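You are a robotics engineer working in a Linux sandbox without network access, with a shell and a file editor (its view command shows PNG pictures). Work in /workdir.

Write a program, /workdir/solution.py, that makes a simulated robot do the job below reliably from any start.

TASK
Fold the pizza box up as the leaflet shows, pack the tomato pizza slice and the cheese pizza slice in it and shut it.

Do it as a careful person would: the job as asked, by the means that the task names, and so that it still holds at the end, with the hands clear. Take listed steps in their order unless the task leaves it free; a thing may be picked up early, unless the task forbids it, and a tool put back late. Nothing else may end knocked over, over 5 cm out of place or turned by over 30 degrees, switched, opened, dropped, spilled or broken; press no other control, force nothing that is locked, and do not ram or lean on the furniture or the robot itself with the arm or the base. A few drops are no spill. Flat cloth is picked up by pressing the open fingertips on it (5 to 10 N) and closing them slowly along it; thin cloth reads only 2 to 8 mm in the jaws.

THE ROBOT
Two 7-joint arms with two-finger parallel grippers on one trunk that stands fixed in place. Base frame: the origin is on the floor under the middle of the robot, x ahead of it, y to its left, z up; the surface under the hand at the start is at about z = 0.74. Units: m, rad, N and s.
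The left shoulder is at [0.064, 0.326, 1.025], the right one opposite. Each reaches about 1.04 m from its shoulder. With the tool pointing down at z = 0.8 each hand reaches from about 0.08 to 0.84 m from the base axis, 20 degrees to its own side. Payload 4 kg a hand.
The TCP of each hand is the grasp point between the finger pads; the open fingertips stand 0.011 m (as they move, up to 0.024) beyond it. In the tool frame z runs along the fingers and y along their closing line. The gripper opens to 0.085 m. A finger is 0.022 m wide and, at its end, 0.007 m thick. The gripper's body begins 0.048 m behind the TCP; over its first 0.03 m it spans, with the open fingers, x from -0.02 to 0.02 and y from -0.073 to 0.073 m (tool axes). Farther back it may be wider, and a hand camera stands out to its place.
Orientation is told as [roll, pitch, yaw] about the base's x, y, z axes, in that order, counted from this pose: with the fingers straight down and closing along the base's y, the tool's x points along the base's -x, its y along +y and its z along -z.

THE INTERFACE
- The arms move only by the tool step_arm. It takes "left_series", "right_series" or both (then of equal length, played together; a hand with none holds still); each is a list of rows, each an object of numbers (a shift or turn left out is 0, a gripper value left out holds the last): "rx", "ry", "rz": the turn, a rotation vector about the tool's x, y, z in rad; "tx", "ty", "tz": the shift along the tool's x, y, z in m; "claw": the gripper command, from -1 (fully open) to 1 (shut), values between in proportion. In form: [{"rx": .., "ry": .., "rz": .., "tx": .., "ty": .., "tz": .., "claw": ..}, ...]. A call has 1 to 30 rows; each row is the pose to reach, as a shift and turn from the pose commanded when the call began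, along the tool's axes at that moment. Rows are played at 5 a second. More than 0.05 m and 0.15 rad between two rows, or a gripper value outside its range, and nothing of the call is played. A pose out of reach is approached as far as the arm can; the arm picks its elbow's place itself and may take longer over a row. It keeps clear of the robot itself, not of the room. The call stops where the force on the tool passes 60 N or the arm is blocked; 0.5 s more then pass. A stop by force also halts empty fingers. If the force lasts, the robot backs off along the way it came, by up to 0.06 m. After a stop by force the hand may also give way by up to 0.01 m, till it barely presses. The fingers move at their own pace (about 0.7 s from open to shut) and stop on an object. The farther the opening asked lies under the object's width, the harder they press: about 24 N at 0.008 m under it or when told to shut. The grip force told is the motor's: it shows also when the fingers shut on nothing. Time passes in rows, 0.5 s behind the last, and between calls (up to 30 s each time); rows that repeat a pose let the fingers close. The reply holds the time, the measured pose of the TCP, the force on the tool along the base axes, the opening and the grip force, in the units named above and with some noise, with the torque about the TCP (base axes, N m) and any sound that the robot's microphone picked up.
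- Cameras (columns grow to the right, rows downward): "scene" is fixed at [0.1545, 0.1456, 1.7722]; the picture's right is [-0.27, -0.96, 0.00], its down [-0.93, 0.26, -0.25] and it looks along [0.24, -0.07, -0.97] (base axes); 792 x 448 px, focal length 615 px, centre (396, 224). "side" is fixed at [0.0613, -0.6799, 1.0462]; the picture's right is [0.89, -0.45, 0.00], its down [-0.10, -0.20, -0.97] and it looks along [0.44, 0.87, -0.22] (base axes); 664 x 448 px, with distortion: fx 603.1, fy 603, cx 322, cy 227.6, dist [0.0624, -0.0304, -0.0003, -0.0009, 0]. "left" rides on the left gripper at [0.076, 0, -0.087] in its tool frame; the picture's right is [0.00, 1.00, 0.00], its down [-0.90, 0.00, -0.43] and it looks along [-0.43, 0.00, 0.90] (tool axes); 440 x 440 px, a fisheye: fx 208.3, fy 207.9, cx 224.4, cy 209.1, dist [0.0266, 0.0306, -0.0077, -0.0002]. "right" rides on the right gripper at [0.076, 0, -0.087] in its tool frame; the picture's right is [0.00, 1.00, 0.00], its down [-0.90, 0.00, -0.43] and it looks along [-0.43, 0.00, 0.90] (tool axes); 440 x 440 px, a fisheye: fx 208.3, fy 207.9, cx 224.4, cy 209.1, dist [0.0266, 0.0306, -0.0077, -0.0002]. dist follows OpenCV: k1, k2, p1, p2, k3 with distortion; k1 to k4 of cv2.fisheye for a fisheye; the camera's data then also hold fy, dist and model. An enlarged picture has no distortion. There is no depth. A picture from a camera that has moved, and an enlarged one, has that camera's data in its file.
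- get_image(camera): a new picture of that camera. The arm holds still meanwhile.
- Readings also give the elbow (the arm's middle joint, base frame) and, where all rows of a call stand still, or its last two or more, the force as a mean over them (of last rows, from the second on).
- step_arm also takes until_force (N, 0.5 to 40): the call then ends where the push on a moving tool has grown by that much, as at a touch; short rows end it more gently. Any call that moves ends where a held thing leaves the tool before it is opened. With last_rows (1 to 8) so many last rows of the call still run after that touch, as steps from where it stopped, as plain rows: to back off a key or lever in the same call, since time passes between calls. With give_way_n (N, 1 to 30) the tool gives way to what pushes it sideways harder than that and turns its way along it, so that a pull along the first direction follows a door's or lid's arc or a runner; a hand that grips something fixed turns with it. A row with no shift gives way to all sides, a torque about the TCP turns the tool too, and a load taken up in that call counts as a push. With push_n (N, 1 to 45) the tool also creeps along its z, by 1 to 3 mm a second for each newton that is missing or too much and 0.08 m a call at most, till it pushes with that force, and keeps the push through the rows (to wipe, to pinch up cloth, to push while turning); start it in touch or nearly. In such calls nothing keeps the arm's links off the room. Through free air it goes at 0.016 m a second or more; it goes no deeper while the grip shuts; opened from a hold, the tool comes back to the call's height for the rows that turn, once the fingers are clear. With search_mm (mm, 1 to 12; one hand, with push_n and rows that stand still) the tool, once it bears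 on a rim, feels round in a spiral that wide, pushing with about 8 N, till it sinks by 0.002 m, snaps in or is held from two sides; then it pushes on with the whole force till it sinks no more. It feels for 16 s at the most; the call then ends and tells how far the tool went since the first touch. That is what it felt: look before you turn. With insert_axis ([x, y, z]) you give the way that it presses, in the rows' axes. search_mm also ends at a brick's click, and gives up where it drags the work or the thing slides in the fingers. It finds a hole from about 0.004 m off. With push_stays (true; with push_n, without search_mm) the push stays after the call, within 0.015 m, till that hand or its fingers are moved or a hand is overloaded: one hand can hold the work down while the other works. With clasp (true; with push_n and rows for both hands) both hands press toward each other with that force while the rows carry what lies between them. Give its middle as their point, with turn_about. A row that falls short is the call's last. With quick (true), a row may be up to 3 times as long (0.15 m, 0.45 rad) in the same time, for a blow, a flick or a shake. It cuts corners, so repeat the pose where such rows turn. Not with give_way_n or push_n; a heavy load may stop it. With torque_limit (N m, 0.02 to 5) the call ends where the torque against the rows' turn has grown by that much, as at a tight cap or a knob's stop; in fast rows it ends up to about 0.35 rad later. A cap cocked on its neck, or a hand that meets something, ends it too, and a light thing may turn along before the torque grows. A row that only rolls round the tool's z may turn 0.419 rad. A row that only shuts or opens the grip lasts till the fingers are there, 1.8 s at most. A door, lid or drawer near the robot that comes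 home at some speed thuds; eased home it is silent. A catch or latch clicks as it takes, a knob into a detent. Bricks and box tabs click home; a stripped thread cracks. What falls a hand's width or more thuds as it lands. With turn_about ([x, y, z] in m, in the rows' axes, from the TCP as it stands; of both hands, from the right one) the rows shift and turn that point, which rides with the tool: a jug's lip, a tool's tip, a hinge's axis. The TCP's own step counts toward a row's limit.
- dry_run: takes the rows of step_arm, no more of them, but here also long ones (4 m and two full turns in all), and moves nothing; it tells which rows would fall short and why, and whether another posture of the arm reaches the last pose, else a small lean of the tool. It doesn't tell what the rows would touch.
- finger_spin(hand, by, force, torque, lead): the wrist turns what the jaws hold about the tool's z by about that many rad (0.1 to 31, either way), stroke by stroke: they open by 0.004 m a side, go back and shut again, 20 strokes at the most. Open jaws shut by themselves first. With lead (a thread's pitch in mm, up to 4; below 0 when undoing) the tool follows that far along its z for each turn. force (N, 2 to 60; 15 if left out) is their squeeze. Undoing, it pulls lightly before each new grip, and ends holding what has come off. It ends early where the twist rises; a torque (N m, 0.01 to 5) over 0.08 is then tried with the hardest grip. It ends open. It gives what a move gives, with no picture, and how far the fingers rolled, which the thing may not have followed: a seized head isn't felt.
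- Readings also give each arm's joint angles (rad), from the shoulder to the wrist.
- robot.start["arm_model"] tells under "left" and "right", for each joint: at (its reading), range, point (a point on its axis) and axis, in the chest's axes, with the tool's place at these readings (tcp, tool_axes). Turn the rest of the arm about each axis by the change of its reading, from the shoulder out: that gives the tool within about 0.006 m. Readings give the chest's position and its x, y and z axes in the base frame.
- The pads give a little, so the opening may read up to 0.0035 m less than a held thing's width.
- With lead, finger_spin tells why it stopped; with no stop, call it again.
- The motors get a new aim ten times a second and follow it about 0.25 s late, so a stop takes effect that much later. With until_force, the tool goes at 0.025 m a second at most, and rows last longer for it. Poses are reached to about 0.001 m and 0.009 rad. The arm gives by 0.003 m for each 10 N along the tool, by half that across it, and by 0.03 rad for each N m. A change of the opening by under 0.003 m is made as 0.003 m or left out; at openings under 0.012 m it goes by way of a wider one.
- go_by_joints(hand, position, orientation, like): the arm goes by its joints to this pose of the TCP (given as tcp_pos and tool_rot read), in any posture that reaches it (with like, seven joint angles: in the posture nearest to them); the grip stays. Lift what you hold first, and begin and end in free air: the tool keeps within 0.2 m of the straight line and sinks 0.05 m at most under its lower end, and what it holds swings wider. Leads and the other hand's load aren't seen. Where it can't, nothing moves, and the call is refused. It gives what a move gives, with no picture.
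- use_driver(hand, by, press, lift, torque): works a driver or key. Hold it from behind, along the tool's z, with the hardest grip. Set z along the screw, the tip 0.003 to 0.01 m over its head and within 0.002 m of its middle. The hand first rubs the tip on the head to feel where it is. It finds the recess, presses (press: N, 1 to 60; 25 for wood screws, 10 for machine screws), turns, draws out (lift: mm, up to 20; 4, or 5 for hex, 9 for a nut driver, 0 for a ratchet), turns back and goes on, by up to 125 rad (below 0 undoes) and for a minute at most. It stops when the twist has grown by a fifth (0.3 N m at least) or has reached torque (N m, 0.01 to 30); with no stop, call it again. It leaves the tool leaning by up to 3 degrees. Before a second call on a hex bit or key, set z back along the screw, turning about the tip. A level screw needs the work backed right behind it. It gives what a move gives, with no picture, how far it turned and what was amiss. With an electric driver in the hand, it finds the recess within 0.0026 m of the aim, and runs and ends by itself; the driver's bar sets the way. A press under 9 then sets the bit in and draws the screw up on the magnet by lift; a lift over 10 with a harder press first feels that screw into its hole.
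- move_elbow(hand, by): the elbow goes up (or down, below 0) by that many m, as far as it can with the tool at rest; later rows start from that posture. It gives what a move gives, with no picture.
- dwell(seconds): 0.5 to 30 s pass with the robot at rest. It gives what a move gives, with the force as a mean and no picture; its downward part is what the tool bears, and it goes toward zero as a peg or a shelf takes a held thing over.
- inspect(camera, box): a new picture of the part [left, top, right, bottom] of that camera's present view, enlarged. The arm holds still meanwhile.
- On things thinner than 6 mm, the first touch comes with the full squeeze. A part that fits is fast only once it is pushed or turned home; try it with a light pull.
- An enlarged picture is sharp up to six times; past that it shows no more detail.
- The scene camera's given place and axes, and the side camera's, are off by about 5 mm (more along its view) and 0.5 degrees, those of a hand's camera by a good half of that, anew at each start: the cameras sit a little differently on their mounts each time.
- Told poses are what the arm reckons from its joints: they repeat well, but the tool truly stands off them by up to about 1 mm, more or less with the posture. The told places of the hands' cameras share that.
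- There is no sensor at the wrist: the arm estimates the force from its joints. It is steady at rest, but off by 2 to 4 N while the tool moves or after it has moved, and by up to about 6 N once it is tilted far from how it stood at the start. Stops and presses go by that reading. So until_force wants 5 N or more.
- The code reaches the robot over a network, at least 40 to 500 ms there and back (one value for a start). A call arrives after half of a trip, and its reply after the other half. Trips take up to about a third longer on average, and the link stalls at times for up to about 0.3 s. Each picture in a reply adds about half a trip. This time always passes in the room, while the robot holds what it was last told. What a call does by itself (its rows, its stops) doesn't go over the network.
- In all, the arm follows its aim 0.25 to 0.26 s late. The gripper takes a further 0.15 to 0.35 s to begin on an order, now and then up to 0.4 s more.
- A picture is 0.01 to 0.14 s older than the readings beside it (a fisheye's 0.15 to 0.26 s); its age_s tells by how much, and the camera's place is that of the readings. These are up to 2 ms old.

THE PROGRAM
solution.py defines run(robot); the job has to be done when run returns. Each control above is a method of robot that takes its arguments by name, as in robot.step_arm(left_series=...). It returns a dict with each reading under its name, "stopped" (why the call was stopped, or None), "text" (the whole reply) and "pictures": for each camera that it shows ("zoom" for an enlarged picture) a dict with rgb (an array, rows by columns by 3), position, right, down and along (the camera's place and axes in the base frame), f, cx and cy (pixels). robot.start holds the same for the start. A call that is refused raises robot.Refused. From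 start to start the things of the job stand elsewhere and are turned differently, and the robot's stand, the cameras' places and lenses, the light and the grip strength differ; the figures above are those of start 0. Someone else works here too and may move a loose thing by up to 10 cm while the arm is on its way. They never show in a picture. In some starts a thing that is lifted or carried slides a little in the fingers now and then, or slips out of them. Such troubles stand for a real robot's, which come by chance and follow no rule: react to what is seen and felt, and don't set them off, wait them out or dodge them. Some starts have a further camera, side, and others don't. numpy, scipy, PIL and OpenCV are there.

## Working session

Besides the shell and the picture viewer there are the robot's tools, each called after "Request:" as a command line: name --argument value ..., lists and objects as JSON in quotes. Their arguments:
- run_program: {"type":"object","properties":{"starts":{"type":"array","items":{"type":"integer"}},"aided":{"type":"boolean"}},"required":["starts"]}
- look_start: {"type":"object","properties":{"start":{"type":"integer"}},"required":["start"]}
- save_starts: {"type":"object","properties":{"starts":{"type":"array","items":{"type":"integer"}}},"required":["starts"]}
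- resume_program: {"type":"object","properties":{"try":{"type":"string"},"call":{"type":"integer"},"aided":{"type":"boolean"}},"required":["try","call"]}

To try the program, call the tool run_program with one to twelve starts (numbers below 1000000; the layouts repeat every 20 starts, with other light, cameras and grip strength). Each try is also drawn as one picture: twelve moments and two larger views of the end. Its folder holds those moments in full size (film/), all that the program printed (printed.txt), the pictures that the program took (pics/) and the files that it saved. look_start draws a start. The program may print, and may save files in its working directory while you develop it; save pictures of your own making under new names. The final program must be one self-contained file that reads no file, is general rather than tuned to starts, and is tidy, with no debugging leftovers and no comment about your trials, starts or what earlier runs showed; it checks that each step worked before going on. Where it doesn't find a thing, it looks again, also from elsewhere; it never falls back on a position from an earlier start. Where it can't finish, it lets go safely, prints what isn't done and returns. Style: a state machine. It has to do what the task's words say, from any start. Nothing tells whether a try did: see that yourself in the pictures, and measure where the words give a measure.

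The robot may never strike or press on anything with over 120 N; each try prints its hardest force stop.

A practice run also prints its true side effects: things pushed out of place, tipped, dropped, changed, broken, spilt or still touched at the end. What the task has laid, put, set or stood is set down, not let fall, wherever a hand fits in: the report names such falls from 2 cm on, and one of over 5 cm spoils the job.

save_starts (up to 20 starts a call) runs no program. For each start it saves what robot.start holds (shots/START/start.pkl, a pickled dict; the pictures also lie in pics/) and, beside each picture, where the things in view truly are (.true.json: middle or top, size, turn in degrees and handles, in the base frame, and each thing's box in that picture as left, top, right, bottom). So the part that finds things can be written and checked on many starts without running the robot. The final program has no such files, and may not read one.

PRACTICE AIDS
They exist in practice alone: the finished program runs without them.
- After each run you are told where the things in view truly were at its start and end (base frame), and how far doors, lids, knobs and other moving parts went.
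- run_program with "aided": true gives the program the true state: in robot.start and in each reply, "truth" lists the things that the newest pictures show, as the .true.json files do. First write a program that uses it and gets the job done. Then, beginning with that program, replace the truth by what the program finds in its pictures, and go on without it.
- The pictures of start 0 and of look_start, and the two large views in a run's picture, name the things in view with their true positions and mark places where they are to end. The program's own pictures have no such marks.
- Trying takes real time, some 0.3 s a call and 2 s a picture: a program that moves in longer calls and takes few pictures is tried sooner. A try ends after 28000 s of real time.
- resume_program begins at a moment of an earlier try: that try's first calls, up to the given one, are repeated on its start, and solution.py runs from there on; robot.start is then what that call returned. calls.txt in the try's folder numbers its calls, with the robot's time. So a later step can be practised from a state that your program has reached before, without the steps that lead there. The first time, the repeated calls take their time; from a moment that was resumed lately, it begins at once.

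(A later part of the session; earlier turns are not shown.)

Request:
run_program --starts '[35,36,37,38,39,49]' --aided true

```text
start 35: the program ran to its end; ended at 1141 s after 497 calls; force stops 0; side effects: none; picture: runs/065_start35/film.png
truly, at the start (base frame, m): pizza box middle [0.502, 0.209, 0.741], turned 23.0 degrees; tomato pizza slice middle [0.443, -0.109, 0.757], turned -6.0 degrees; pizza box inside top [0.502, 0.211, 0.743], turned 23.0 degrees; cheese pizza slice middle [0.53, -0.118, 0.757], turned -6.0 degrees; clear pane middle [0.473, -0.25, 0.794], turned 0.0 degrees; pizza board middle [0.487, -0.113, 0.744], turned -96.0 degrees; pane holder middle [0.473, -0.28, 0.752], turned 0.0 degrees; yellow sign middle [0.473, -0.31, 0.765], turned 0.0 degrees; pizza box right back ear middle [0.556, 0.352, 0.741], turned to 0.0 degrees (shut 90.0, open 0.0); pizza box back wall middle [0.459, 0.311, 0.741], turned to -0.0 degrees (shut 90.0, open 0.0); pizza box right lid wing middle [0.504, 0.449, 0.741], turned to 0.0 degrees (shut 90.0, open 0.0); pizza box lid middle [0.417, 0.408, 0.741], turned to -0.0 degrees (shut 90.0, open 0.0); pizza box right side middle [0.599, 0.251, 0.741], turned to 0.0 degrees (shut 90.0, open 0.0); pizza box left back ear middle [0.362, 0.269, 0.741], turned to 0.0 degrees (shut 90.0, open 0.0); pizza box left lid wing middle [0.328, 0.373, 0.741], turned to 0.0 degrees (shut 90.0, open 0.0); pizza box lid flap middle [0.377, 0.501, 0.741], turned to 0.0 degrees (shut 90.0, open 0.0)
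truly, at the end (base frame, m): pizza box middle [0.417, 0.112, 0.741], turned -1.0 degrees; tomato pizza slice middle [0.452, 0.113, 0.752], turned -1.0 degrees; pizza box inside top [0.417, 0.114, 0.743], turned -1.0 degrees; cheese pizza slice middle [0.381, 0.114, 0.752], turned -1.0 degrees; post cap middle [0.343, -0.395, 0.748], turned -90.0 degrees; clear pane middle [0.473, -0.25, 0.794], turned 0.0 degrees; post cap middle [0.343, -0.47, 0.748], turned -90.0 degrees; yellow sign middle [0.473, -0.31, 0.765], turned 0.0 degrees; chopstick case middle [0.383, 0.675, 0.749], turned -90.0 degrees; guard base middle [0.488, -0.495, 0.756], turned -90.0 degrees; pane holder middle [0.473, -0.28, 0.752], turned 0.0 degrees; grooved post middle [0.448, -0.7, 0.834], turned -90.0 degrees; lunch box lid middle [0.523, 0.702, 0.757], turned -90.0 degrees; grooved post middle [0.538, -0.7, 0.834], turned -90.0 degrees; tasting dish middle [0.338, -0.665, 0.753], turned -90.0 degrees; pizza board middle [0.487, -0.113, 0.744], turned -96.0 degrees
truly, parts that move: pizza box right back ear turns from 90 (shut) to 0 (open) degrees: 0 at the start, -53 to 150.4 on the way, 89.5 at the end; pizza box back wall turns from 90 (shut) to 0 (open) degrees: -0 at the start, -1.6 to 90.5 on the way, 87.5 at the end; pizza box right lid wing turns from 90 (shut) to 0 (open) degrees: 0 at the start, 0 to 163.7 on the way, 97.9 at the end; pizza box lid turns from 90 (shut) to 0 (open) degrees: -0 at the start, -1.2 to 94.1 on the way, 94.1 at the end; pizza box right side turns from 90 (shut) to 0 (open) degrees: 0 at the start, 0 to 153.1 on the way, 89.8 at the end; pizza box left back ear turns from 90 (shut) to 0 (open) degrees: 0 at the start, -47.9 to 147.2 on the way, 89.4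 at the end; pizza box left lid wing turns from 90 (shut) to 0 (open) degrees: 0 at the start, 0 to 166.6 on the way, 99.8 at the end; pizza box lid flap turns from 90 (shut) to 0 (open) degrees: 0 at the start, 0 to 112.4 on the way, 85.6 at the end
[ 441.5, -109.5]), -5, 0.86), (array([ 528.5, -118.5]), -5, 0.83)] [('t', [0.443, -0.109, 0.757], -6.0, 0), ('c', [0.53, -0.118, 0.757], -6.0, 0)]
   loose [(array([ 442., -109.]), -5, 0.92), (array([ 530.5, -118. ]), -5, 0.88)] [('t', [0.443, -0.109, 0.757], -6.0, 0), ('c', [0.53, -0.118, 0.757], -6.0, 0)]
   loose [(array([ 442.5, -107. ]), -5, 0.92), (array([ 529.5, -117.5]), -8, 0.75)] [('t', [0.443, -0.109, 0.757], -6.0, 0), ('c', [0.53, -0.118, 0.757], -6.0, 0)]
   grasp 47.1 1.8
   glance 0.78 [ 0.1 -1.4 -0.1] true-est [-0.1 -0.3 -0.4]
[1017s] PACK 0.77 at [415.9 116.1  -0.7] err [-0.1  0.1  0.3] | true fw=90 top=95 in=85 bw=28 lid=-1 flap=66 fS=90 fFE=90 fBE=88 fW=98 nS=91 nFE=90 nBE=87 nW=100 | off top=-5 in=5 clicks 2
[1017s] PACK 0.61 at [415.8 114.1  -0.7] err [-0.2 -1.9  0.3] | true base=2 fw=90 top=95 in=85 bw=28 lid=-1 flap=66 fS=91 fFE=90 fBE=88 fW=98 nS=92 nFE=90 nBE=87 nW=100 | off fw=8 top=-5 in=5 bw=-5 flap=19 clicks 2
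   packed [(array([34.4,  4.9]), -2, 0.49)] [('t', array([35.1,  0.3, 12. ]), -1.0, 0), ('c', array([ 117.1, -232.6,   17. ]), -6.0, 0)]
   loose [(array([ 528.5, -118.5]), -5, 0.84)] [('t', [0.451, 0.116, 0.752], -1.0, 0), ('c', [0.53, -0.118, 0.757], -6.0, 0)]
   loose [(array([ 530.5, -116.5]), -5, 0.92)] [('t', [0.451, 0.116, 0.752], -1.0, 0), ('c', [0.53, -0.118, 0.757], -6.0, 0)]
   loose [(array([ 529.5, -116. ]), -5, 0.92)] [('t', [0.451, 0.116, 0.752], -1.0, 0), ('c', [0.53, -0.118, 0.757], -6.0, 0)]
   grasp 46.800000000000004 1.3
   glance 0.79 [ 0.1 -1.4  0. ] true-est [ 0.1 -0.1 -0.3]
[1062s] PACK 0.79 at [416.2 116.2  -0.7] err [0.2 0.2 0.3] | true fw=90 top=95 in=85 bw=28 lid=-1 flap=66 fS=90 fFE=90 fBE=88 fW=98 nS=90 nFE=90 nBE=87 nW=100 | off top=-5 in=5 clicks 2
[1062s] PACK 0.64 at [416.  114.4  -0.6] err [-0.  -1.6  0.4] | true base=2 fw=90 top=95 in=85 bw=28 lid=-1 flap=66 fS=91 fFE=90 fBE=88 fW=98 nS=91 nFE=90 nBE=87 nW=100 | off fw=7 top=-5 in=5 flap=14 nW=4 clicks 2
   packed [(array([-36.1,   4.1]), -2, 0.76), (array([34.4,  4.9]), -2, 0.57)] [('t', array([34.8,  0.2, 12. ]), -1.0, 0), ('c', array([-35.2,   0.4,  12. ]), -1.0, 0)]
   glance 0.65 [-0.5  1.9  0.1] true-est [-0.2 -0.2 -0.3]
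   press right depth 5.0 F [-0.9 -3.3 19.6] give [0.3 1.  8.7]
[1122s] SHUT 0.98 at [416.4 112.   -0.9] err [-0.6  0.   0.1] | true fw=89 top=94 in=85 bw=88 lid=94 flap=86 fS=91 fFE=90 fBE=90 fW=98 nS=92 nFE=90 nBE=89 nW=100 | off top=-4 in=5 lid=-4 flap=4 fW=-8 nW=-10 clicks 2
The box is folded, packed and shut.

start 36: the program ran to its end; ended at 1024 s after 455 calls; force stops 1, the hardest at 60 N; side effects: none; picture: runs/065_start36/film.png
truly, at the start (base frame, m): pizza box middle [0.444, 0.233, 0.741], turned -11.0 degrees; tomato pizza slice middle [0.458, -0.106, 0.757], turned 172.0 degrees; pizza box inside top [0.445, 0.234, 0.743], turned -11.0 degrees; cheese pizza slice middle [0.371, -0.094, 0.757], turned 172.0 degrees; pizza box back wall middle [0.465, 0.342, 0.741], turned to -0.0 degrees (shut 90.0, open 0.0); pizza box right back ear middle [0.569, 0.322, 0.741], turned to 0.0 degrees (shut 90.0, open 0.0); pizza box lid middle [0.485, 0.445, 0.741], turned to -0.0 degrees (shut 90.0, open 0.0); pizza box right lid wing middle [0.579, 0.431, 0.741], turned to 0.0 degrees (shut 90.0, open 0.0); clear pane middle [0.473, -0.25, 0.794], turned 0.0 degrees; pizza box left back ear middle [0.361, 0.361, 0.741], turned to 0.0 degrees (shut 90.0, open 0.0); pizza box right side middle [0.548, 0.213, 0.741], turned to 0.0 degrees (shut 90.0, open 0.0); pizza box left lid wing middle [0.391, 0.466, 0.741], turned to 0.0 degrees (shut 90.0, open 0.0); pizza box lid flap middle [0.503, 0.544, 0.741], turned to 0.0 degrees (shut 90.0, open 0.0); pizza board middle [0.414, -0.1, 0.744], turned 82.0 degrees; pizza box left side middle [0.341, 0.252, 0.741], turned to 0.0 degrees (shut 90.0, open 0.0); pane holder middle [0.473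, -0.28, 0.752], turned 0.0 degrees
truly, at the end (base frame, m): pizza box middle [0.388, 0.114, 0.741], turned -6.0 degrees; tomato pizza slice middle [0.423, 0.112, 0.752], turned 174.0 degrees; pizza box inside top [0.388, 0.116, 0.743], turned -6.0 degrees; cheese pizza slice middle [0.353, 0.118, 0.752], turned 174.0 degrees; post cap middle [0.343, -0.395, 0.748], turned -90.0 degrees; clear pane middle [0.473, -0.25, 0.794], turned 0.0 degrees; post cap middle [0.343, -0.47, 0.748], turned -90.0 degrees; yellow sign middle [0.473, -0.31, 0.765], turned 0.0 degrees; chopstick case middle [0.383, 0.675, 0.749], turned -90.0 degrees; guard base middle [0.488, -0.495, 0.756], turned -90.0 degrees; pane holder middle [0.473, -0.28, 0.752], turned 0.0 degrees; grooved post middle [0.448, -0.7, 0.834], turned -90.0 degrees; lunch box lid middle [0.523, 0.702, 0.757], turned -90.0 degrees; grooved post middle [0.538, -0.7, 0.834], turned -90.0 degrees; tasting dish middle [0.338, -0.665, 0.753], turned -90.0 degrees; pizza board middle [0.414, -0.1, 0.744], turned 82.0 degrees
truly, parts that move: pizza box back wall turns from 90 (shut) to 0 (open) degrees: -0 at the start, -0.9 to 90.5 on the way, 87.5 at the end; pizza box right back ear turns from 90 (shut) to 0 (open) degrees: 0 at the start, -31.8 to 146.6 on the way, 89.4 at the end; pizza box lid turns from 90 (shut) to 0 (open) degrees: -0 at the start, -1.3 to 93.6 on the way, 93.6 at the end; pizza box right lid wing turns from 90 (shut) to 0 (open) degrees: 0 at the start, 0 to 160.3 on the way, 95.8 at the end; pizza box left back ear turns from 90 (shut) to 0 (open) degrees: 0 at the start, -55.6 to 148.1 on the way, 89.4 at the end; pizza box right side turns from 90 (shut) to 0 (open) degrees: 0 at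 the start, 0 to 147.6 on the way, 90.1 at the end; pizza box left lid wing turns from 90 (shut) to 0 (open) degrees: 0 at the start, 0 to 168.1 on the way, 100.6 at the end; pizza box lid flap turns from 90 (shut) to 0 (open) degrees: 0 at the start, 0 to 113.3 on the way, 86.1 at the end
 fFE=90 fBE=86 fW=96 nS=92 nFE=90 nBE=87 nW=101 | off fw=4 in=4 clicks 2
   packed [] [('t', array([  92.1, -211.4,   17. ]), 172.0, 0), ('c', array([   7. , -215.1,   17. ]), 172.0, 0)]
   loose [(array([369.5, -94.5]), -8, 0.87), (array([ 453.5, -100.5]), -8, 0.86)] [('t', [0.456, -0.1, 0.757], 172.0, 0), ('c', [0.371, -0.094, 0.757], 172.0, 0)]
   loose [(array([ 455.5, -100. ]), -8, 0.95), (array([371.5, -92.5]), -8, 0.88)] [('t', [0.456, -0.1, 0.757], 172.0, 0), ('c', [0.371, -0.094, 0.757], 172.0, 0)]
   loose [(array([454.5, -99.5]), -8, 0.93), (array([370.5, -93.5]), -8, 0.76)] [('t', [0.456, -0.1, 0.757], 172.0, 0), ('c', [0.371, -0.094, 0.757], 172.0, 0)]
   grasp 47.199999999999996 2.0
   glance 0.81 [-0.2 -1.6 -0. ] true-est [-0.4 -1.5  0.5]
[897s] PACK 0.80 at [388.2 120.1  -6.6] err [ 0.2  1.1 -0.6] | true fw=89 top=93 in=86 bw=29 lid=-1 flap=64 fS=90 fFE=90 fBE=86 fW=96 nS=91 nFE=90 nBE=87 nW=101 | off top=-3 in=4 clicks 2
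   (tipped 0.28)
   packed [(array([34.3,  3.9]), -8, 0.4)] [('t', array([34.9,  0.9, 12. ]), 174.0, 0), ('c', array([   7.4, -214.7,   17. ]), 172.0, 0)]
   loose [(array([369.5, -94.5]), -8, 0.88)] [('t', [0.423, 0.117, 0.752], 174.0, 0), ('c', [0.371, -0.094, 0.757], 172.0, 0)]
   loose [(array([370., -94.]), -8, 0.92)] [('t', [0.423, 0.117, 0.752], 174.0, 0), ('c', [0.371, -0.094, 0.757], 172.0, 0)]
   loose [(array([370.5, -92. ]), -8, 0.93)] [('t', [0.423, 0.117, 0.752], 174.0, 0), ('c', [0.371, -0.094, 0.757], 172.0, 0)]
   grasp 48.099999999999994 1.3
   glance 0.84 [ 0.2 -1.   0.1] true-est [-0.2 -1.1  0.6]
[944s] PACK 0.81 at [388.4 120.5  -6.5] err [ 0.4  1.5 -0.5] | true fw=89 top=93 in=86 bw=29 lid=-1 flap=64 fS=90 fFE=90 fBE=86 fW=96 nS=91 nFE=90 nBE=87 nW=101 | off top=-3 in=4 clicks 2
[944s] PACK 0.70 at [388.2 119.4  -6.5] err [ 0.2  0.4 -0.5] | true base=2 fw=89 top=93 in=86 bw=29 lid=-1 flap=64 fS=91 fFE=90 fBE=86 fW=96 nS=92 nFE=90 nBE=87 nW=101 | off fw=5 top=-3 in=4 clicks 2
   packed [(array([-36.6,   3.4]), -5, 0.64), (array([34.3,  3.9]), -8, 0.46)] [('t', array([34.7,  0.4, 12. ]), 174.0, 0), ('c', array([-35.5,  -1.5,  12. ]), 173.0, 0)]
   glance 0.62 [-0.6  1.3 -0.1] true-est [-0.4 -1.5  0.5]
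   press right depth 5.0 F [-1.2 -4.4 19.6] give [0.4 0.2 8.9]
[1006s] SHUT 0.99 at [388.  114.9  -6.3] err [ 0.   0.9 -0.3] | true fw=89 top=93 in=86 bw=88 lid=94 flap=86 fS=90 fFE=90 fBE=89 fW=96 nS=93 nFE=90 nBE=89 nW=90 | off top=-3 in=4 lid=-6 flap=4 fW=-6 clicks 2
The box is folded, packed and shut.

start 37: the program ran to its end; ended at 1017 s after 456 calls; force stops 0; side effects: none; picture: runs/065_start37/film.png
truly, at the start (base frame, m): pizza box middle [0.329, 0.156, 0.741], turned -10.0 degrees; tomato pizza slice middle [0.403, -0.164, 0.757], turned -5.0 degrees; pizza box inside top [0.329, 0.157, 0.743], turned -10.0 degrees; cheese pizza slice middle [0.491, -0.171, 0.757], turned -5.0 degrees; clear pane middle [0.423, -0.3, 0.794], turned 0.0 degrees; pizza board middle [0.447, -0.167, 0.744], turned -95.0 degrees; pane holder middle [0.423, -0.33, 0.752], turned 0.0 degrees; yellow sign middle [0.423, -0.36, 0.765], turned 0.0 degrees; leaflet middle [0.699, 0.276, 0.873], turned -71.0 degrees; pizza box right back ear middle [0.451, 0.247, 0.741], turned to 0.0 degrees (shut 90.0, open 0.0); pizza box right side middle [0.433, 0.138, 0.741], turned to 0.0 degrees (shut 90.0, open 0.0); pizza box right lid wing middle [0.46, 0.356, 0.741], turned to 0.0 degrees (shut 90.0, open 0.0); pizza box back wall middle [0.347, 0.265, 0.741], turned to -0.0 degrees (shut 90.0, open 0.0); pizza box lid middle [0.365, 0.369, 0.741], turned to -0.0 degrees (shut 90.0, open 0.0); pizza box right front ear middle [0.414, 0.027, 0.741], turned to -0.0 degrees (shut 90.0, open 0.0); pizza box inner wall middle [0.301, -0.007, 0.741], turned to 0.0 degrees (shut 90.0, open 0.0)
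truly, at the end (base frame, m): pizza box middle [0.381, 0.105, 0.741], turned 1.0 degrees; tomato pizza slice middle [0.415, 0.107, 0.752], turned 1.0 degrees; pizza box inside top [0.381, 0.107, 0.743], turned 1.0 degrees; cheese pizza slice middle [0.345, 0.106, 0.752], turned 1.0 degrees; clear pane middle [0.423, -0.3, 0.794], turned 0.0 degrees; yellow sign middle [0.423, -0.36, 0.765], turned 0.0 degrees; chopstick case middle [0.333, 0.625, 0.749], turned -90.0 degrees; pane holder middle [0.423, -0.33, 0.752], turned 0.0 degrees; post cap middle [0.293, -0.445, 0.748], turned -90.0 degrees; guard base middle [0.438, -0.545, 0.756], turned -90.0 degrees; post cap middle [0.293, -0.52, 0.748], turned -90.0 degrees; lunch box lid middle [0.473, 0.652, 0.757], turned -90.0 degrees; pizza board middle [0.447, -0.167, 0.744], turned -95.0 degrees; grooved post middle [0.398, -0.75, 0.834], turned -90.0 degrees; grooved post middle [0.488, -0.75, 0.834], turned -90.0 degrees
truly, parts that move: pizza box right back ear turns from 90 (shut) to 0 (open) degrees: 0 at the start, -29.4 to 148.4 on the way, 89.4 at the end; pizza box right side turns from 90 (shut) to 0 (open) degrees: 0 at the start, 0 to 147.1 on the way, 89.7 at the end; pizza box right lid wing turns from 90 (shut) to 0 (open) degrees: 0 at the start, 0 to 162.2 on the way, 97 at the end; pizza box back wall turns from 90 (shut) to 0 (open) degrees: -0 at the start, -0.7 to 90.5 on the way, 87.5 at the end; pizza box lid turns from 90 (shut) to 0 (open) degrees: -0 at the start, -1.3 to 94.1 on the way, 94.1 at the end; pizza box right front ear turns from 90 (shut) to 0 (open) degrees: -0 at the start, -29.5 to 150.5 on the way, 89.6 at the end; pizza box inner wall turns from 90 (shut) to 0 (open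) degrees: 0 at the start, 0 to 137.4 on the way, 86.1 at the end; pizza box left back ear turns from 90 (shut) to 0 (open) degrees: 0 at the start, -48.5 to 145.7 on the way, 89.4 at the end
 0.83 at [380.1 109.9   1.3] err [0.1 0.9 0.3] | true fw=89 top=88 in=91 bw=29 lid=-1 flap=63 fS=91 fFE=90 fBE=87 fW=97 nS=91 nFE=90 nBE=85 nW=99 | off  clicks 2
   glance 0.76 [-0.6  0.3  0. ] true-est [ 0.  -1.  -0.3]
[852s] TOP 0.84 at [379.8 109.8   1.2] err [-0.2  0.8  0.2] | true fw=89 top=93 in=86 bw=29 lid=-1 flap=63 fS=90 fFE=90 fBE=87 fW=97 nS=91 nFE=90 nBE=85 nW=99 | off top=-3 in=4 clicks 2
   (tipped 0.47)
   loose [(array([ 402.5, -163.5]), -5, 0.88), (array([ 489.5, -169.5]), -5, 0.85)] [('t', [0.403, -0.164, 0.757], -5.0, 0), ('c', [0.491, -0.171, 0.757], -5.0, 0)]
   loose [(array([ 403., -163.]), -5, 0.97), (array([ 490. , -170.5]), -5, 0.9)] [('t', [0.403, -0.164, 0.757], -5.0, 0), ('c', [0.491, -0.171, 0.757], -5.0, 0)]
   loose [(array([ 403.5, -162.5]), -5, 0.95), (array([ 490.5, -171.5]), -5, 0.72)] [('t', [0.403, -0.164, 0.757], -5.0, 0), ('c', [0.491, -0.171, 0.757], -5.0, 0)]
   grasp 45.5 3.0
   glance 0.82 [ 0.2 -1.4  0. ] true-est [ 0.2 -0.8 -0.2]
[895s] PACK 0.84 at [380.  110.    1.3] err [-0.   1.   0.3] | true fw=89 top=93 in=86 bw=29 lid=-1 flap=63 fS=90 fFE=90 fBE=87 fW=97 nS=91 nFE=90 nBE=85 nW=98 | off in=4 clicks 2
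   (tipped 0.50)
   packed [(array([33.1,  3.8]), 1, 0.45)] [('t', array([34.1,  0.2, 12. ]), 1.0, 0), ('c', array([ 104.8, -283.4,   17. ]), -5.0, 0)]
   loose [(array([ 489.5, -169.5]), -5, 0.84)] [('t', [0.414, 0.111, 0.752], 1.0, 0), ('c', [0.491, -0.171, 0.757], -5.0, 0)]
   loose [(array([ 491.5, -170.5]), -5, 0.94)] [('t', [0.414, 0.111, 0.752], 1.0, 0), ('c', [0.491, -0.171, 0.757], -5.0, 0)]
   loose [(array([ 490.5, -170. ]), -5, 0.95)] [('t', [0.414, 0.111, 0.752], 1.0, 0), ('c', [0.491, -0.171, 0.757], -5.0, 0)]
   grasp 45.5 2.6
   glance 0.83 [ 0.  -1.4 -0. ] true-est [ 0.  -1.  -0.3]
[938s] PACK 0.83 at [379.9 109.8   1.2] err [-0.1  0.8  0.2] | true fw=89 top=93 in=86 bw=29 lid=-1 flap=63 fS=90 fFE=90 fBE=87 fW=97 nS=92 nFE=90 nBE=85 nW=98 | off top=-3 in=4 clicks 2
   (tipped 0.37)
   packed [(array([-35.9,   3.8]), 1, 0.78), (array([33.1,  3.8]), 1, 0.53)] [('t', array([34.1,  0.5, 12. ]), 1.0, 0), ('c', array([-34.9,  -0. ,  12. ]), 2.0, 0)]
   glance 0.78 [0.7 0.6 0. ] true-est [ 0.1 -0.8 -0.2]
   press right depth 5.0 F [-2.2 -5.6 19.5] give [0.3 0.5 8.3]
[999s] SHUT 1.00 at [380.3 105.9   0.9] err [-0.7  0.9 -0.1] | true fw=89 top=93 in=86 bw=88 lid=94 flap=86 fS=90 fFE=90 fBE=89 fW=97 nS=92 nFE=90 nBE=89 nW=90 | off in=4 lid=-4 flap=4 fW=-7 clicks 2
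The box is folded, packed and shut.

start 38: the program ran to its end; ended at 977 s after 432 calls; force stops 0; side effects: none; picture: runs/065_start38/film.png
truly, at the start (base frame, m): pizza box middle [0.385, 0.191, 0.741], turned -5.0 degrees; tomato pizza slice middle [0.517, -0.146, 0.757], turned 76.0 degrees; pizza box inside top [0.385, 0.193, 0.743], turned -5.0 degrees; cheese pizza slice middle [0.537, -0.06, 0.757], turned 76.0 degrees; clear pane middle [0.473, -0.25, 0.794], turned 0.0 degrees; pizza board middle [0.527, -0.103, 0.744], turned -14.0 degrees; pizza box right back ear middle [0.5, 0.291, 0.741], turned to 0.0 degrees (shut 90.0, open 0.0); pizza box right lid wing middle [0.501, 0.401, 0.741], turned to 0.0 degrees (shut 90.0, open 0.0); pane holder middle [0.473, -0.28, 0.752], turned 0.0 degrees; yellow sign middle [0.473, -0.31, 0.765], turned 0.0 degrees; pizza box back wall middle [0.395, 0.301, 0.741], turned to -0.0 degrees (shut 90.0, open 0.0); pizza box lid middle [0.405, 0.406, 0.741], turned to -0.0 degrees (shut 90.0, open 0.0); pizza box right side middle [0.49, 0.181, 0.741], turned to 0.0 degrees (shut 90.0, open 0.0); pizza box right front ear middle [0.48, 0.069, 0.741], turned to -0.0 degrees (shut 90.0, open 0.0); pizza box lid flap middle [0.415, 0.507, 0.741], turned to 0.0 degrees (shut 90.0, open 0.0); pizza box inner wall middle [0.37, 0.027, 0.741], turned to 0.0 degrees (shut 90.0, open 0.0)
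truly, at the end (base frame, m): pizza box middle [0.378, 0.115, 0.741], turned -9.0 degrees; tomato pizza slice middle [0.413, 0.113, 0.752], turned 171.0 degrees; pizza box inside top [0.379, 0.117, 0.743], turned -9.0 degrees; cheese pizza slice middle [0.344, 0.122, 0.752], turned 171.0 degrees; post cap middle [0.343, -0.395, 0.748], turned -90.0 degrees; clear pane middle [0.473, -0.25, 0.794], turned 0.0 degrees; post cap middle [0.343, -0.47, 0.748], turned -90.0 degrees; yellow sign middle [0.473, -0.31, 0.765], turned 0.0 degrees; chopstick case middle [0.383, 0.675, 0.749], turned -90.0 degrees; guard base middle [0.488, -0.495, 0.756], turned -90.0 degrees; pane holder middle [0.473, -0.28, 0.752], turned 0.0 degrees; grooved post middle [0.448, -0.7, 0.834], turned -90.0 degrees; lunch box lid middle [0.523, 0.702, 0.757], turned -90.0 degrees; grooved post middle [0.538, -0.7, 0.834], turned -90.0 degrees; tasting dish middle [0.338, -0.665, 0.753], turned -90.0 degrees
truly, parts that move: pizza box right back ear turns from 90 (shut) to 0 (open) degrees: 0 at the start, -46 to 148.4 on the way, 89.5 at the end; pizza box right lid wing turns from 90 (shut) to 0 (open) degrees: 0 at the start, 0 to 160.5 on the way, 96 at the end; pizza box back wall turns from 90 (shut) to 0 (open) degrees: -0 at the start, -0.8 to 90.5 on the way, 87.5 at the end; pizza box lid turns from 90 (shut) to 0 (open) degrees: -0 at the start, -1.3 to 93.9 on the way, 93.9 at the end; pizza box right side turns from 90 (shut) to 0 (open) degrees: 0 at the start, 0 to 151.1 on the way, 90.6 at the end; pizza box right front ear turns from 90 (shut) to 0 (open) degrees: -0 at the start, -46.1 to 149.2 on the way, 89.6 at the end; pizza box lid flap turns from 90 (shut) to 0 (open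) degrees: 0 at the start, 0 to 112.4 on the way, 85.8 at the end; pizza box inner wall turns from 90 (shut) to 0 (open) degrees: 0 at the start, 0 to 140.8 on the way, 86 at the end
ks 2
[811s] TOP 0.83 at [378.3 119.2  -8.8] err [-0.7  0.2  0.2] | true base=1 fw=89 top=93 in=86 bw=28 lid=-1 flap=63 fS=91 fFE=90 fBE=87 fW=96 nS=93 nFE=90 nBE=96 nW=100 | off top=-3 in=4 clicks 2
   loose [(array([ 516.5, -145.5]), -104, 0.88), (array([534.5, -58.5]), -104, 0.88)] [('t', [0.517, -0.146, 0.757], 76.0, 0), ('c', [0.537, -0.06, 0.757], 76.0, 0)]
   loose [(array([ 517., -145.]), -104, 0.95), (array([538. , -59.5]), -104, 0.87)] [('t', [0.517, -0.146, 0.757], 76.0, 0), ('c', [0.537, -0.06, 0.757], 76.0, 0)]
   loose [(array([ 517.5, -144.5]), -104, 0.92), (array([537., -59.]), -104, 0.7)] [('t', [0.517, -0.146, 0.757], 76.0, 0), ('c', [0.537, -0.06, 0.757], 76.0, 0)]
   grasp 45.5 2.6
   glance 0.86 [-0.1 -0.8  0. ] true-est [ 0.6 -1.  -0.2]
[855s] PACK 0.83 at [378.3 120.3  -8.7] err [-0.7  1.3  0.3] | true fw=89 top=93 in=86 bw=28 lid=-1 flap=63 fS=91 fFE=90 fBE=87 fW=96 nS=92 nFE=90 nBE=96 nW=100 | off top=-3 in=4 clicks 2
   (tipped 0.58)
   packed [(array([34.3,  3.8]), -8, 0.47)] [('t', array([35.,  1., 12.]), 171.0, 0), ('c', array([ 184.3, -154.2,   17. ]), 76.0, 0)]
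   loose [(array([534.5, -58.5]), -104, 0.88)] [('t', [0.413, 0.116, 0.752], 171.0, 0), ('c', [0.537, -0.06, 0.757], 76.0, 0)]
   loose [(array([538. , -59.5]), -104, 0.94)] [('t', [0.413, 0.116, 0.752], 171.0, 0), ('c', [0.537, -0.06, 0.757], 76.0, 0)]
   loose [(array([540. , -60.5]), -104, 0.92)] [('t', [0.413, 0.116, 0.752], 171.0, 0), ('c', [0.537, -0.06, 0.757], 76.0, 0)]
   grasp 46.199999999999996 2.9
   glance 0.85 [-0.3 -1.  -0.1] true-est [ 0.7 -1.3 -0.3]
[898s] PACK 0.84 at [378.3 120.1  -8.7] err [-0.7  1.1  0.3] | true fw=89 top=93 in=86 bw=28 lid=-1 flap=63 fS=91 fFE=90 fBE=87 fW=96 nS=92 nFE=90 nBE=97 nW=100 | off top=-3 in=4 clicks 2
[898s] PACK 0.64 at [378.  119.4  -8.9] err [-1.   0.4  0.1] | true base=2 fw=89 top=93 in=86 bw=28 lid=-1 flap=63 fS=91 fFE=90 fBE=87 fW=96 nS=93 nFE=90 nBE=94 nW=100 | off top=-3 in=4 clicks 2
   packed [(array([-37. ,   3.4]), -8, 0.78), (array([34.3,  3.8]), -8, 0.57)] [('t', array([35. ,  1.2, 12. ]), 171.0, 0), ('c', array([-34.6,  -0.4,  12. ]), 171.0, 0)]
   glance 0.73 [-0.2  1.7 -0.1] true-est [ 0.7 -1.1 -0.3]
   press right depth 5.0 F [-1.9 -3.8 18.1] give [-0.7  1.   8.7]
[960s] SHUT 0.99 at [377.9 116.2  -9. ] err [-0.1  1.2 -0. ] | true fw=89 top=93 in=86 bw=88 lid=94 flap=86 fS=91 fFE=90 fBE=90 fW=96 nS=93 nFE=90 nBE=90 nW=90 | off top=-3 in=4 lid=-5 flap=4 fW=-6 clicks 2
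The box is folded, packed and shut.

start 39: the program ran to its end; ended at 905 s after 432 calls; force stops 0; side effects: none; picture: runs/065_start39/film.png
truly, at the start (base frame, m): pizza box middle [0.346, 0.168, 0.741], turned -15.0 degrees; tomato pizza slice middle [0.377, -0.153, 0.757], turned 10.0 degrees; pizza box inside top [0.347, 0.17, 0.743], turned -15.0 degrees; cheese pizza slice middle [0.464, -0.137, 0.757], turned 10.0 degrees; clear pane middle [0.423, -0.3, 0.794], turned 0.0 degrees; pizza board middle [0.42, -0.145, 0.744], turned -80.0 degrees; pizza box right back ear middle [0.477, 0.247, 0.741], turned to 0.0 degrees (shut 90.0, open 0.0); pizza box right lid wing middle [0.495, 0.355, 0.741], turned to 0.0 degrees (shut 90.0, open 0.0); pizza box back wall middle [0.375, 0.275, 0.741], turned to -0.0 degrees (shut 90.0, open 0.0); pane holder middle [0.423, -0.33, 0.752], turned 0.0 degrees; pizza box lid middle [0.402, 0.377, 0.741], turned to -0.0 degrees (shut 90.0, open 0.0); yellow sign middle [0.423, -0.36, 0.765], turned 0.0 degrees; pizza box right side middle [0.448, 0.141, 0.741], turned to 0.0 degrees (shut 90.0, open 0.0); pizza box right front ear middle [0.419, 0.032, 0.741], turned to -0.0 degrees (shut 90.0, open 0.0); pizza box left back ear middle [0.273, 0.302, 0.741], turned to 0.0 degrees (shut 90.0, open 0.0); pizza box lid flap middle [0.428, 0.475, 0.741], turned to 0.0 degrees (shut 90.0, open 0.0)
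truly, at the end (base frame, m): pizza box middle [0.421, 0.112, 0.741], turned 0.0 degrees; tomato pizza slice middle [0.456, 0.112, 0.752], turned 0.0 degrees; pizza box inside top [0.421, 0.114, 0.743], turned 0.0 degrees; cheese pizza slice middle [0.385, 0.114, 0.752], turned 0.0 degrees; clear pane middle [0.423, -0.3, 0.794], turned 0.0 degrees; yellow sign middle [0.423, -0.36, 0.765], turned 0.0 degrees; chopstick case middle [0.333, 0.625, 0.749], turned -90.0 degrees; pane holder middle [0.423, -0.33, 0.752], turned 0.0 degrees; post cap middle [0.293, -0.445, 0.748], turned -90.0 degrees; guard base middle [0.438, -0.545, 0.756], turned -90.0 degrees; post cap middle [0.293, -0.52, 0.748], turned -90.0 degrees; lunch box lid middle [0.473, 0.652, 0.757], turned -90.0 degrees; pizza board middle [0.42, -0.145, 0.744], turned -80.0 degrees; grooved post middle [0.398, -0.75, 0.834], turned -90.0 degrees; grooved post middle [0.488, -0.75, 0.834], turned -90.0 degrees
truly, parts that move: pizza box right back ear turns from 90 (shut) to 0 (open) degrees: 0 at the start, -32.9 to 148.7 on the way, 89.5 at the end; pizza box right lid wing turns from 90 (shut) to 0 (open) degrees: 0 at the start, 0 to 162.3 on the way, 97 at the end; pizza box back wall turns from 90 (shut) to 0 (open) degrees: -0 at the start, -0.5 to 90.5 on the way, 87.5 at the end; pizza box lid turns from 90 (shut) to 0 (open) degrees: -0 at the start, -1.2 to 94.1 on the way, 94.1 at the end; pizza box right side turns from 90 (shut) to 0 (open) degrees: 0 at the start, 0 to 147.9 on the way, 90.6 at the end; pizza box right front ear turns from 90 (shut) to 0 (open) degrees: -0 at the start, -33 to 145.2 on the way, 89.6 at the end; pizza box left back ear turns from 90 (shut) to 0 (open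) degrees: 0 at the start, -40.8 to 146.7 on the way, 89.5 at the end; pizza box lid flap turns from 90 (shut) to 0 (open) degrees: 0 at the start, 0 to 113.8 on the way, 85.6 at the end
nFE=90 nBE=86 nW=102 | off top=-3 in=4 clicks 2
[755s] TOP 0.73 at [421.2 116.6  -0.3] err [ 1.2  0.6 -0.3] | true base=1 fw=89 top=93 in=86 bw=28 lid=-1 flap=64 fS=92 fFE=90 fBE=88 fW=97 nS=91 nFE=90 nBE=86 nW=102 | off in=4 clicks 2
   loose [(array([ 462.5, -136.5]), 10, 0.9), (array([ 375.5, -151.5]), 10, 0.87)] [('t', [0.377, -0.153, 0.757], 10.0, 0), ('c', [0.464, -0.137, 0.757], 10.0, 0)]
   loose [(array([ 377.5, -152.5]), 10, 0.95), (array([ 463. , -137.5]), 10, 0.88)] [('t', [0.377, -0.153, 0.757], 10.0, 0), ('c', [0.464, -0.137, 0.757], 10.0, 0)]
   loose [(array([ 376.5, -150.5]), 10, 0.93), (array([ 465., -137.]), 10, 0.72)] [('t', [0.377, -0.153, 0.757], 10.0, 0), ('c', [0.464, -0.137, 0.757], 10.0, 0)]
   grasp 47.1 1.9
   glance 0.70 [-0.2 -1.   0. ] true-est [-1.2 -1.2  0.3]
[793s] PACK 0.75 at [420.9 117.4  -0.4] err [ 0.9  1.4 -0.4] | true fw=89 top=93 in=86 bw=28 lid=-1 flap=64 fS=91 fFE=90 fBE=88 fW=97 nS=91 nFE=90 nBE=86 nW=102 | off top=-3 in=4 clicks 2
[793s] PACK 0.66 at [420.8 116.8  -0.3] err [ 0.8  0.8 -0.3] | true base=1 fw=89 top=93 in=86 bw=28 lid=-1 flap=64 fS=91 fFE=90 fBE=88 fW=97 nS=92 nFE=90 nBE=86 nW=102 | off in=4 clicks 2
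   packed [(array([34.5,  4.7]), -2, 0.49)] [('t', array([35.1, -1.2, 12. ]), 0.0, 0), ('c', array([  44.7, -254.1,   17. ]), 10.0, 0)]
   loose [(array([ 462.5, -136.5]), 10, 0.89)] [('t', [0.456, 0.116, 0.752], 0.0, 0), ('c', [0.464, -0.137, 0.757], 10.0, 0)]
   loose [(array([ 463., -136.]), 10, 0.93)] [('t', [0.456, 0.116, 0.752], 0.0, 0), ('c', [0.464, -0.137, 0.757], 10.0, 0)]
   loose [(array([ 463.5, -135.5]), 10, 0.94)] [('t', [0.456, 0.116, 0.752], 0.0, 0), ('c', [0.464, -0.137, 0.757], 10.0, 0)]
   grasp 47.1 1.6
   glance 0.64 [-0.5 -1.9 -0.1] true-est [-0.9 -1.4  0.4]
[833s] PACK 0.72 at [421.3 117.3  -0.3] err [ 1.3  1.3 -0.3] | true fw=89 top=93 in=86 bw=28 lid=-1 flap=64 fS=91 fFE=90 fBE=88 fW=97 nS=91 nFE=90 nBE=86 nW=102 | off in=4 clicks 2
   (tipped 0.60)
   packed [(array([-36. ,   4.3]), -2, 0.75), (array([34.5,  3.2]), -2, 0.57)] [('t', array([34.7, -1.1, 12. ]), 0.0, 0), ('c', array([-36.3,   0.5,  12. ]), 0.0, 0)]
   glance 0.48 [-0.8  1.3  0.2] true-est [-1.3 -1.3  0.3]
   press right depth 5.0 F [-0.9 -3.6 18.9] give [-0.1  0.9  8.5]
[889s] SHUT 0.96 at [421.1 112.6  -0.2] err [ 0.1  0.6 -0.2] | true fw=89 top=93 in=86 bw=88 lid=94 flap=86 fS=92 fFE=90 fBE=90 fW=97 nS=93 nFE=90 nBE=90 nW=101 | off in=4 lid=-6 flap=4 fW=-7 nW=-11 clicks 2
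The box is folded, packed and shut.

start 49: the program ran to its end; ended at 905 s after 410 calls; force stops 0; side effects: none; picture: runs/065_start49/film.png
truly, at the start (base frame, m): pizza box middle [0.411, 0.184, 0.741], turned -1.0 degrees; tomato pizza slice middle [0.434, -0.14, 0.757], turned -23.0 degrees; pizza box inside top [0.411, 0.186, 0.743], turned -1.0 degrees; cheese pizza slice middle [0.515, -0.174, 0.757], turned -23.0 degrees; clear pane middle [0.423, -0.3, 0.794], turned 0.0 degrees; pizza box right side middle [0.516, 0.181, 0.741], turned to 0.0 degrees (shut 90.0, open 0.0); pizza box right back ear middle [0.519, 0.291, 0.741], turned to 0.0 degrees (shut 90.0, open 0.0); pizza box back wall middle [0.414, 0.295, 0.741], turned to -0.0 degrees (shut 90.0, open 0.0); pizza board middle [0.475, -0.157, 0.744], turned -113.0 degrees; pane holder middle [0.423, -0.33, 0.752], turned 0.0 degrees; yellow sign middle [0.423, -0.36, 0.765], turned 0.0 degrees; pizza box right front ear middle [0.513, 0.069, 0.741], turned to -0.0 degrees (shut 90.0, open 0.0); pizza box right lid wing middle [0.512, 0.401, 0.741], turned to 0.0 degrees (shut 90.0, open 0.0); pizza box front wall middle [0.408, 0.073, 0.741], turned to -0.0 degrees (shut 90.0, open 0.0); pizza box lid middle [0.416, 0.4, 0.741], turned to -0.0 degrees (shut 90.0, open 0.0); pizza box left side middle [0.305, 0.187, 0.741], turned to 0.0 degrees (shut 90.0, open 0.0)
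truly, at the end (base frame, m): pizza box middle [0.402, 0.096, 0.741], turned 4.0 degrees; tomato pizza slice middle [0.435, 0.098, 0.752], turned 4.0 degrees; pizza box inside top [0.401, 0.097, 0.743], turned 4.0 degrees; cheese pizza slice middle [0.366, 0.095, 0.752], turned 4.0 degrees; clear pane middle [0.423, -0.3, 0.794], turned 0.0 degrees; yellow sign middle [0.423, -0.36, 0.765], turned 0.0 degrees; chopstick case middle [0.333, 0.625, 0.749], turned -90.0 degrees; pane holder middle [0.423, -0.33, 0.752], turned 0.0 degrees; post cap middle [0.293, -0.445, 0.748], turned -90.0 degrees; guard base middle [0.438, -0.545, 0.756], turned -90.0 degrees; post cap middle [0.293, -0.52, 0.748], turned -90.0 degrees; lunch box lid middle [0.473, 0.652, 0.757], turned -90.0 degrees; pizza board middle [0.475, -0.157, 0.744], turned -113.0 degrees; grooved post middle [0.398, -0.75, 0.834], turned -90.0 degrees; grooved post middle [0.488, -0.75, 0.834], turned -90.0 degrees
truly, parts that move: pizza box right side turns from 90 (shut) to 0 (open) degrees: 0 at the start, 0 to 147.6 on the way, 89.8 at the end; pizza box right back ear turns from 90 (shut) to 0 (open) degrees: 0 at the start, -31.6 to 146.8 on the way, 89.4 at the end; pizza box back wall turns from 90 (shut) to 0 (open) degrees: -0 at the start, -1 to 90.5 on the way, 87.5 at the end; pizza box right front ear turns from 90 (shut) to 0 (open) degrees: -0 at the start, -31.7 to 147.6 on the way, 89.6 at the end; pizza box right lid wing turns from 90 (shut) to 0 (open) degrees: 0 at the start, 0 to 167.9 on the way, 100.5 at the end; pizza box front wall turns from 90 (shut) to 0 (open) degrees: -0 at the start, -0.2 to 90.7 on the way, 89.4 at the end; pizza box lid turns from 90 (shut) to 0 (open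) degrees: -0 at the start, -1.2 to 93.7 on the way, 93.7 at the end; pizza box left side turns from 90 (shut) to 0 (open) degrees: 0 at the start, 0 to 153.7 on the way, 90.6 at the end
 [-0.8  1.  -0.6] | true fw=89 top=93 in=86 bw=29 lid=-1 flap=63 fS=90 fFE=90 fBE=86 fW=101 nS=92 nFE=90 nBE=86 nW=100 | off top=-3 in=4 clicks 2
   (tipped 0.57)
   loose [(array([ 432.5, -139.5]), -23, 0.88), (array([ 513.5, -172.5]), -23, 0.86)] [('t', [0.434, -0.14, 0.757], -23.0, 0), ('c', [0.515, -0.174, 0.757], -23.0, 0)]
   loose [(array([ 434.5, -139. ]), -23, 0.94), (array([ 515.5, -173.5]), -23, 0.86)] [('t', [0.434, -0.14, 0.757], -23.0, 0), ('c', [0.515, -0.174, 0.757], -23.0, 0)]
   loose [(array([ 435., -137.]), -23, 0.93), (array([ 516., -173.]), -23, 0.7)] [('t', [0.434, -0.14, 0.757], -23.0, 0), ('c', [0.515, -0.174, 0.757], -23.0, 0)]
   grasp 46.800000000000004 2.5
   glance 0.82 [ 0.6 -1.3  0.1] true-est [ 0.8 -1.   0.6]
[787s] PACK 0.81 at [400.2 101.3   3.5] err [-0.8  1.3 -0.5] | true fw=89 top=93 in=86 bw=29 lid=-1 flap=63 fS=90 fFE=90 fBE=86 fW=101 nS=92 nFE=90 nBE=86 nW=100 | off top=-3 in=4 clicks 2
   (tipped 0.59)
   packed [(array([33.3,  4. ]), 4, 0.47)] [('t', array([33.7, -1.3, 12. ]), 3.0, 0), ('c', array([  97.9, -281.7,   17. ]), -23.0, 0)]
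   loose [(array([ 513.5, -172.5]), -23, 0.86)] [('t', [0.434, 0.102, 0.752], 3.0, 0), ('c', [0.515, -0.174, 0.757], -23.0, 0)]
   loose [(array([ 515.5, -173.5]), -23, 0.95)] [('t', [0.434, 0.102, 0.752], 3.0, 0), ('c', [0.515, -0.174, 0.757], -23.0, 0)]
   loose [(array([ 516. , -171.5]), -23, 0.93)] [('t', [0.434, 0.102, 0.752], 3.0, 0), ('c', [0.515, -0.174, 0.757], -23.0, 0)]
   grasp 46.4 3.0
   glance 0.84 [ 0.3 -1.4  0. ] true-est [ 0.8 -1.3  0.5]
[829s] PACK 0.79 at [400.5 100.7   3.4] err [-0.5  0.7 -0.6] | true fw=89 top=93 in=86 bw=29 lid=-1 flap=63 fS=90 fFE=90 fBE=86 fW=101 nS=92 nFE=90 nBE=86 nW=100 | off top=-3 in=4 clicks 2
[829s] PACK 0.62 at [401.3  98.7   3.5] err [ 0.3 -1.3 -0.5] | true base=2 fw=89 top=93 in=86 bw=29 lid=-1 flap=63 fS=92 fFE=90 fBE=86 fW=101 nS=92 nFE=90 nBE=86 nW=100 | off fw=9 top=-3 in=4 bw=-22 flap=21 fW=-10 nW=-12 clicks 2
   packed [(array([-35.8,   3.7]), 4, 0.83), (array([33.3,  4. ]), 1, 0.55)] [('t', array([33.5, -0.7, 12. ]), 3.0, 0), ('c', array([-35.5,   0.4,  12. ]), 3.0, 0)]
   glance 0.57 [-0.5  1.5  0.3] true-est [ 0.5 -0.7  0.6]
   press right depth 5.0 F [-0.3 -1.9 18.1] give [-0.1  1.7  8.3]
[888s] SHUT 0.99 at [402.   96.6   3.8] err [ 0.   0.6 -0.2] | true fw=89 top=93 in=86 bw=88 lid=94 flap=86 fS=90 fFE=90 fBE=89 fW=100 nS=92 nFE=90 nBE=90 nW=90 | off in=4 lid=-4 flap=4 fW=-10 clicks 2
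The box is folded, packed and shut.
```

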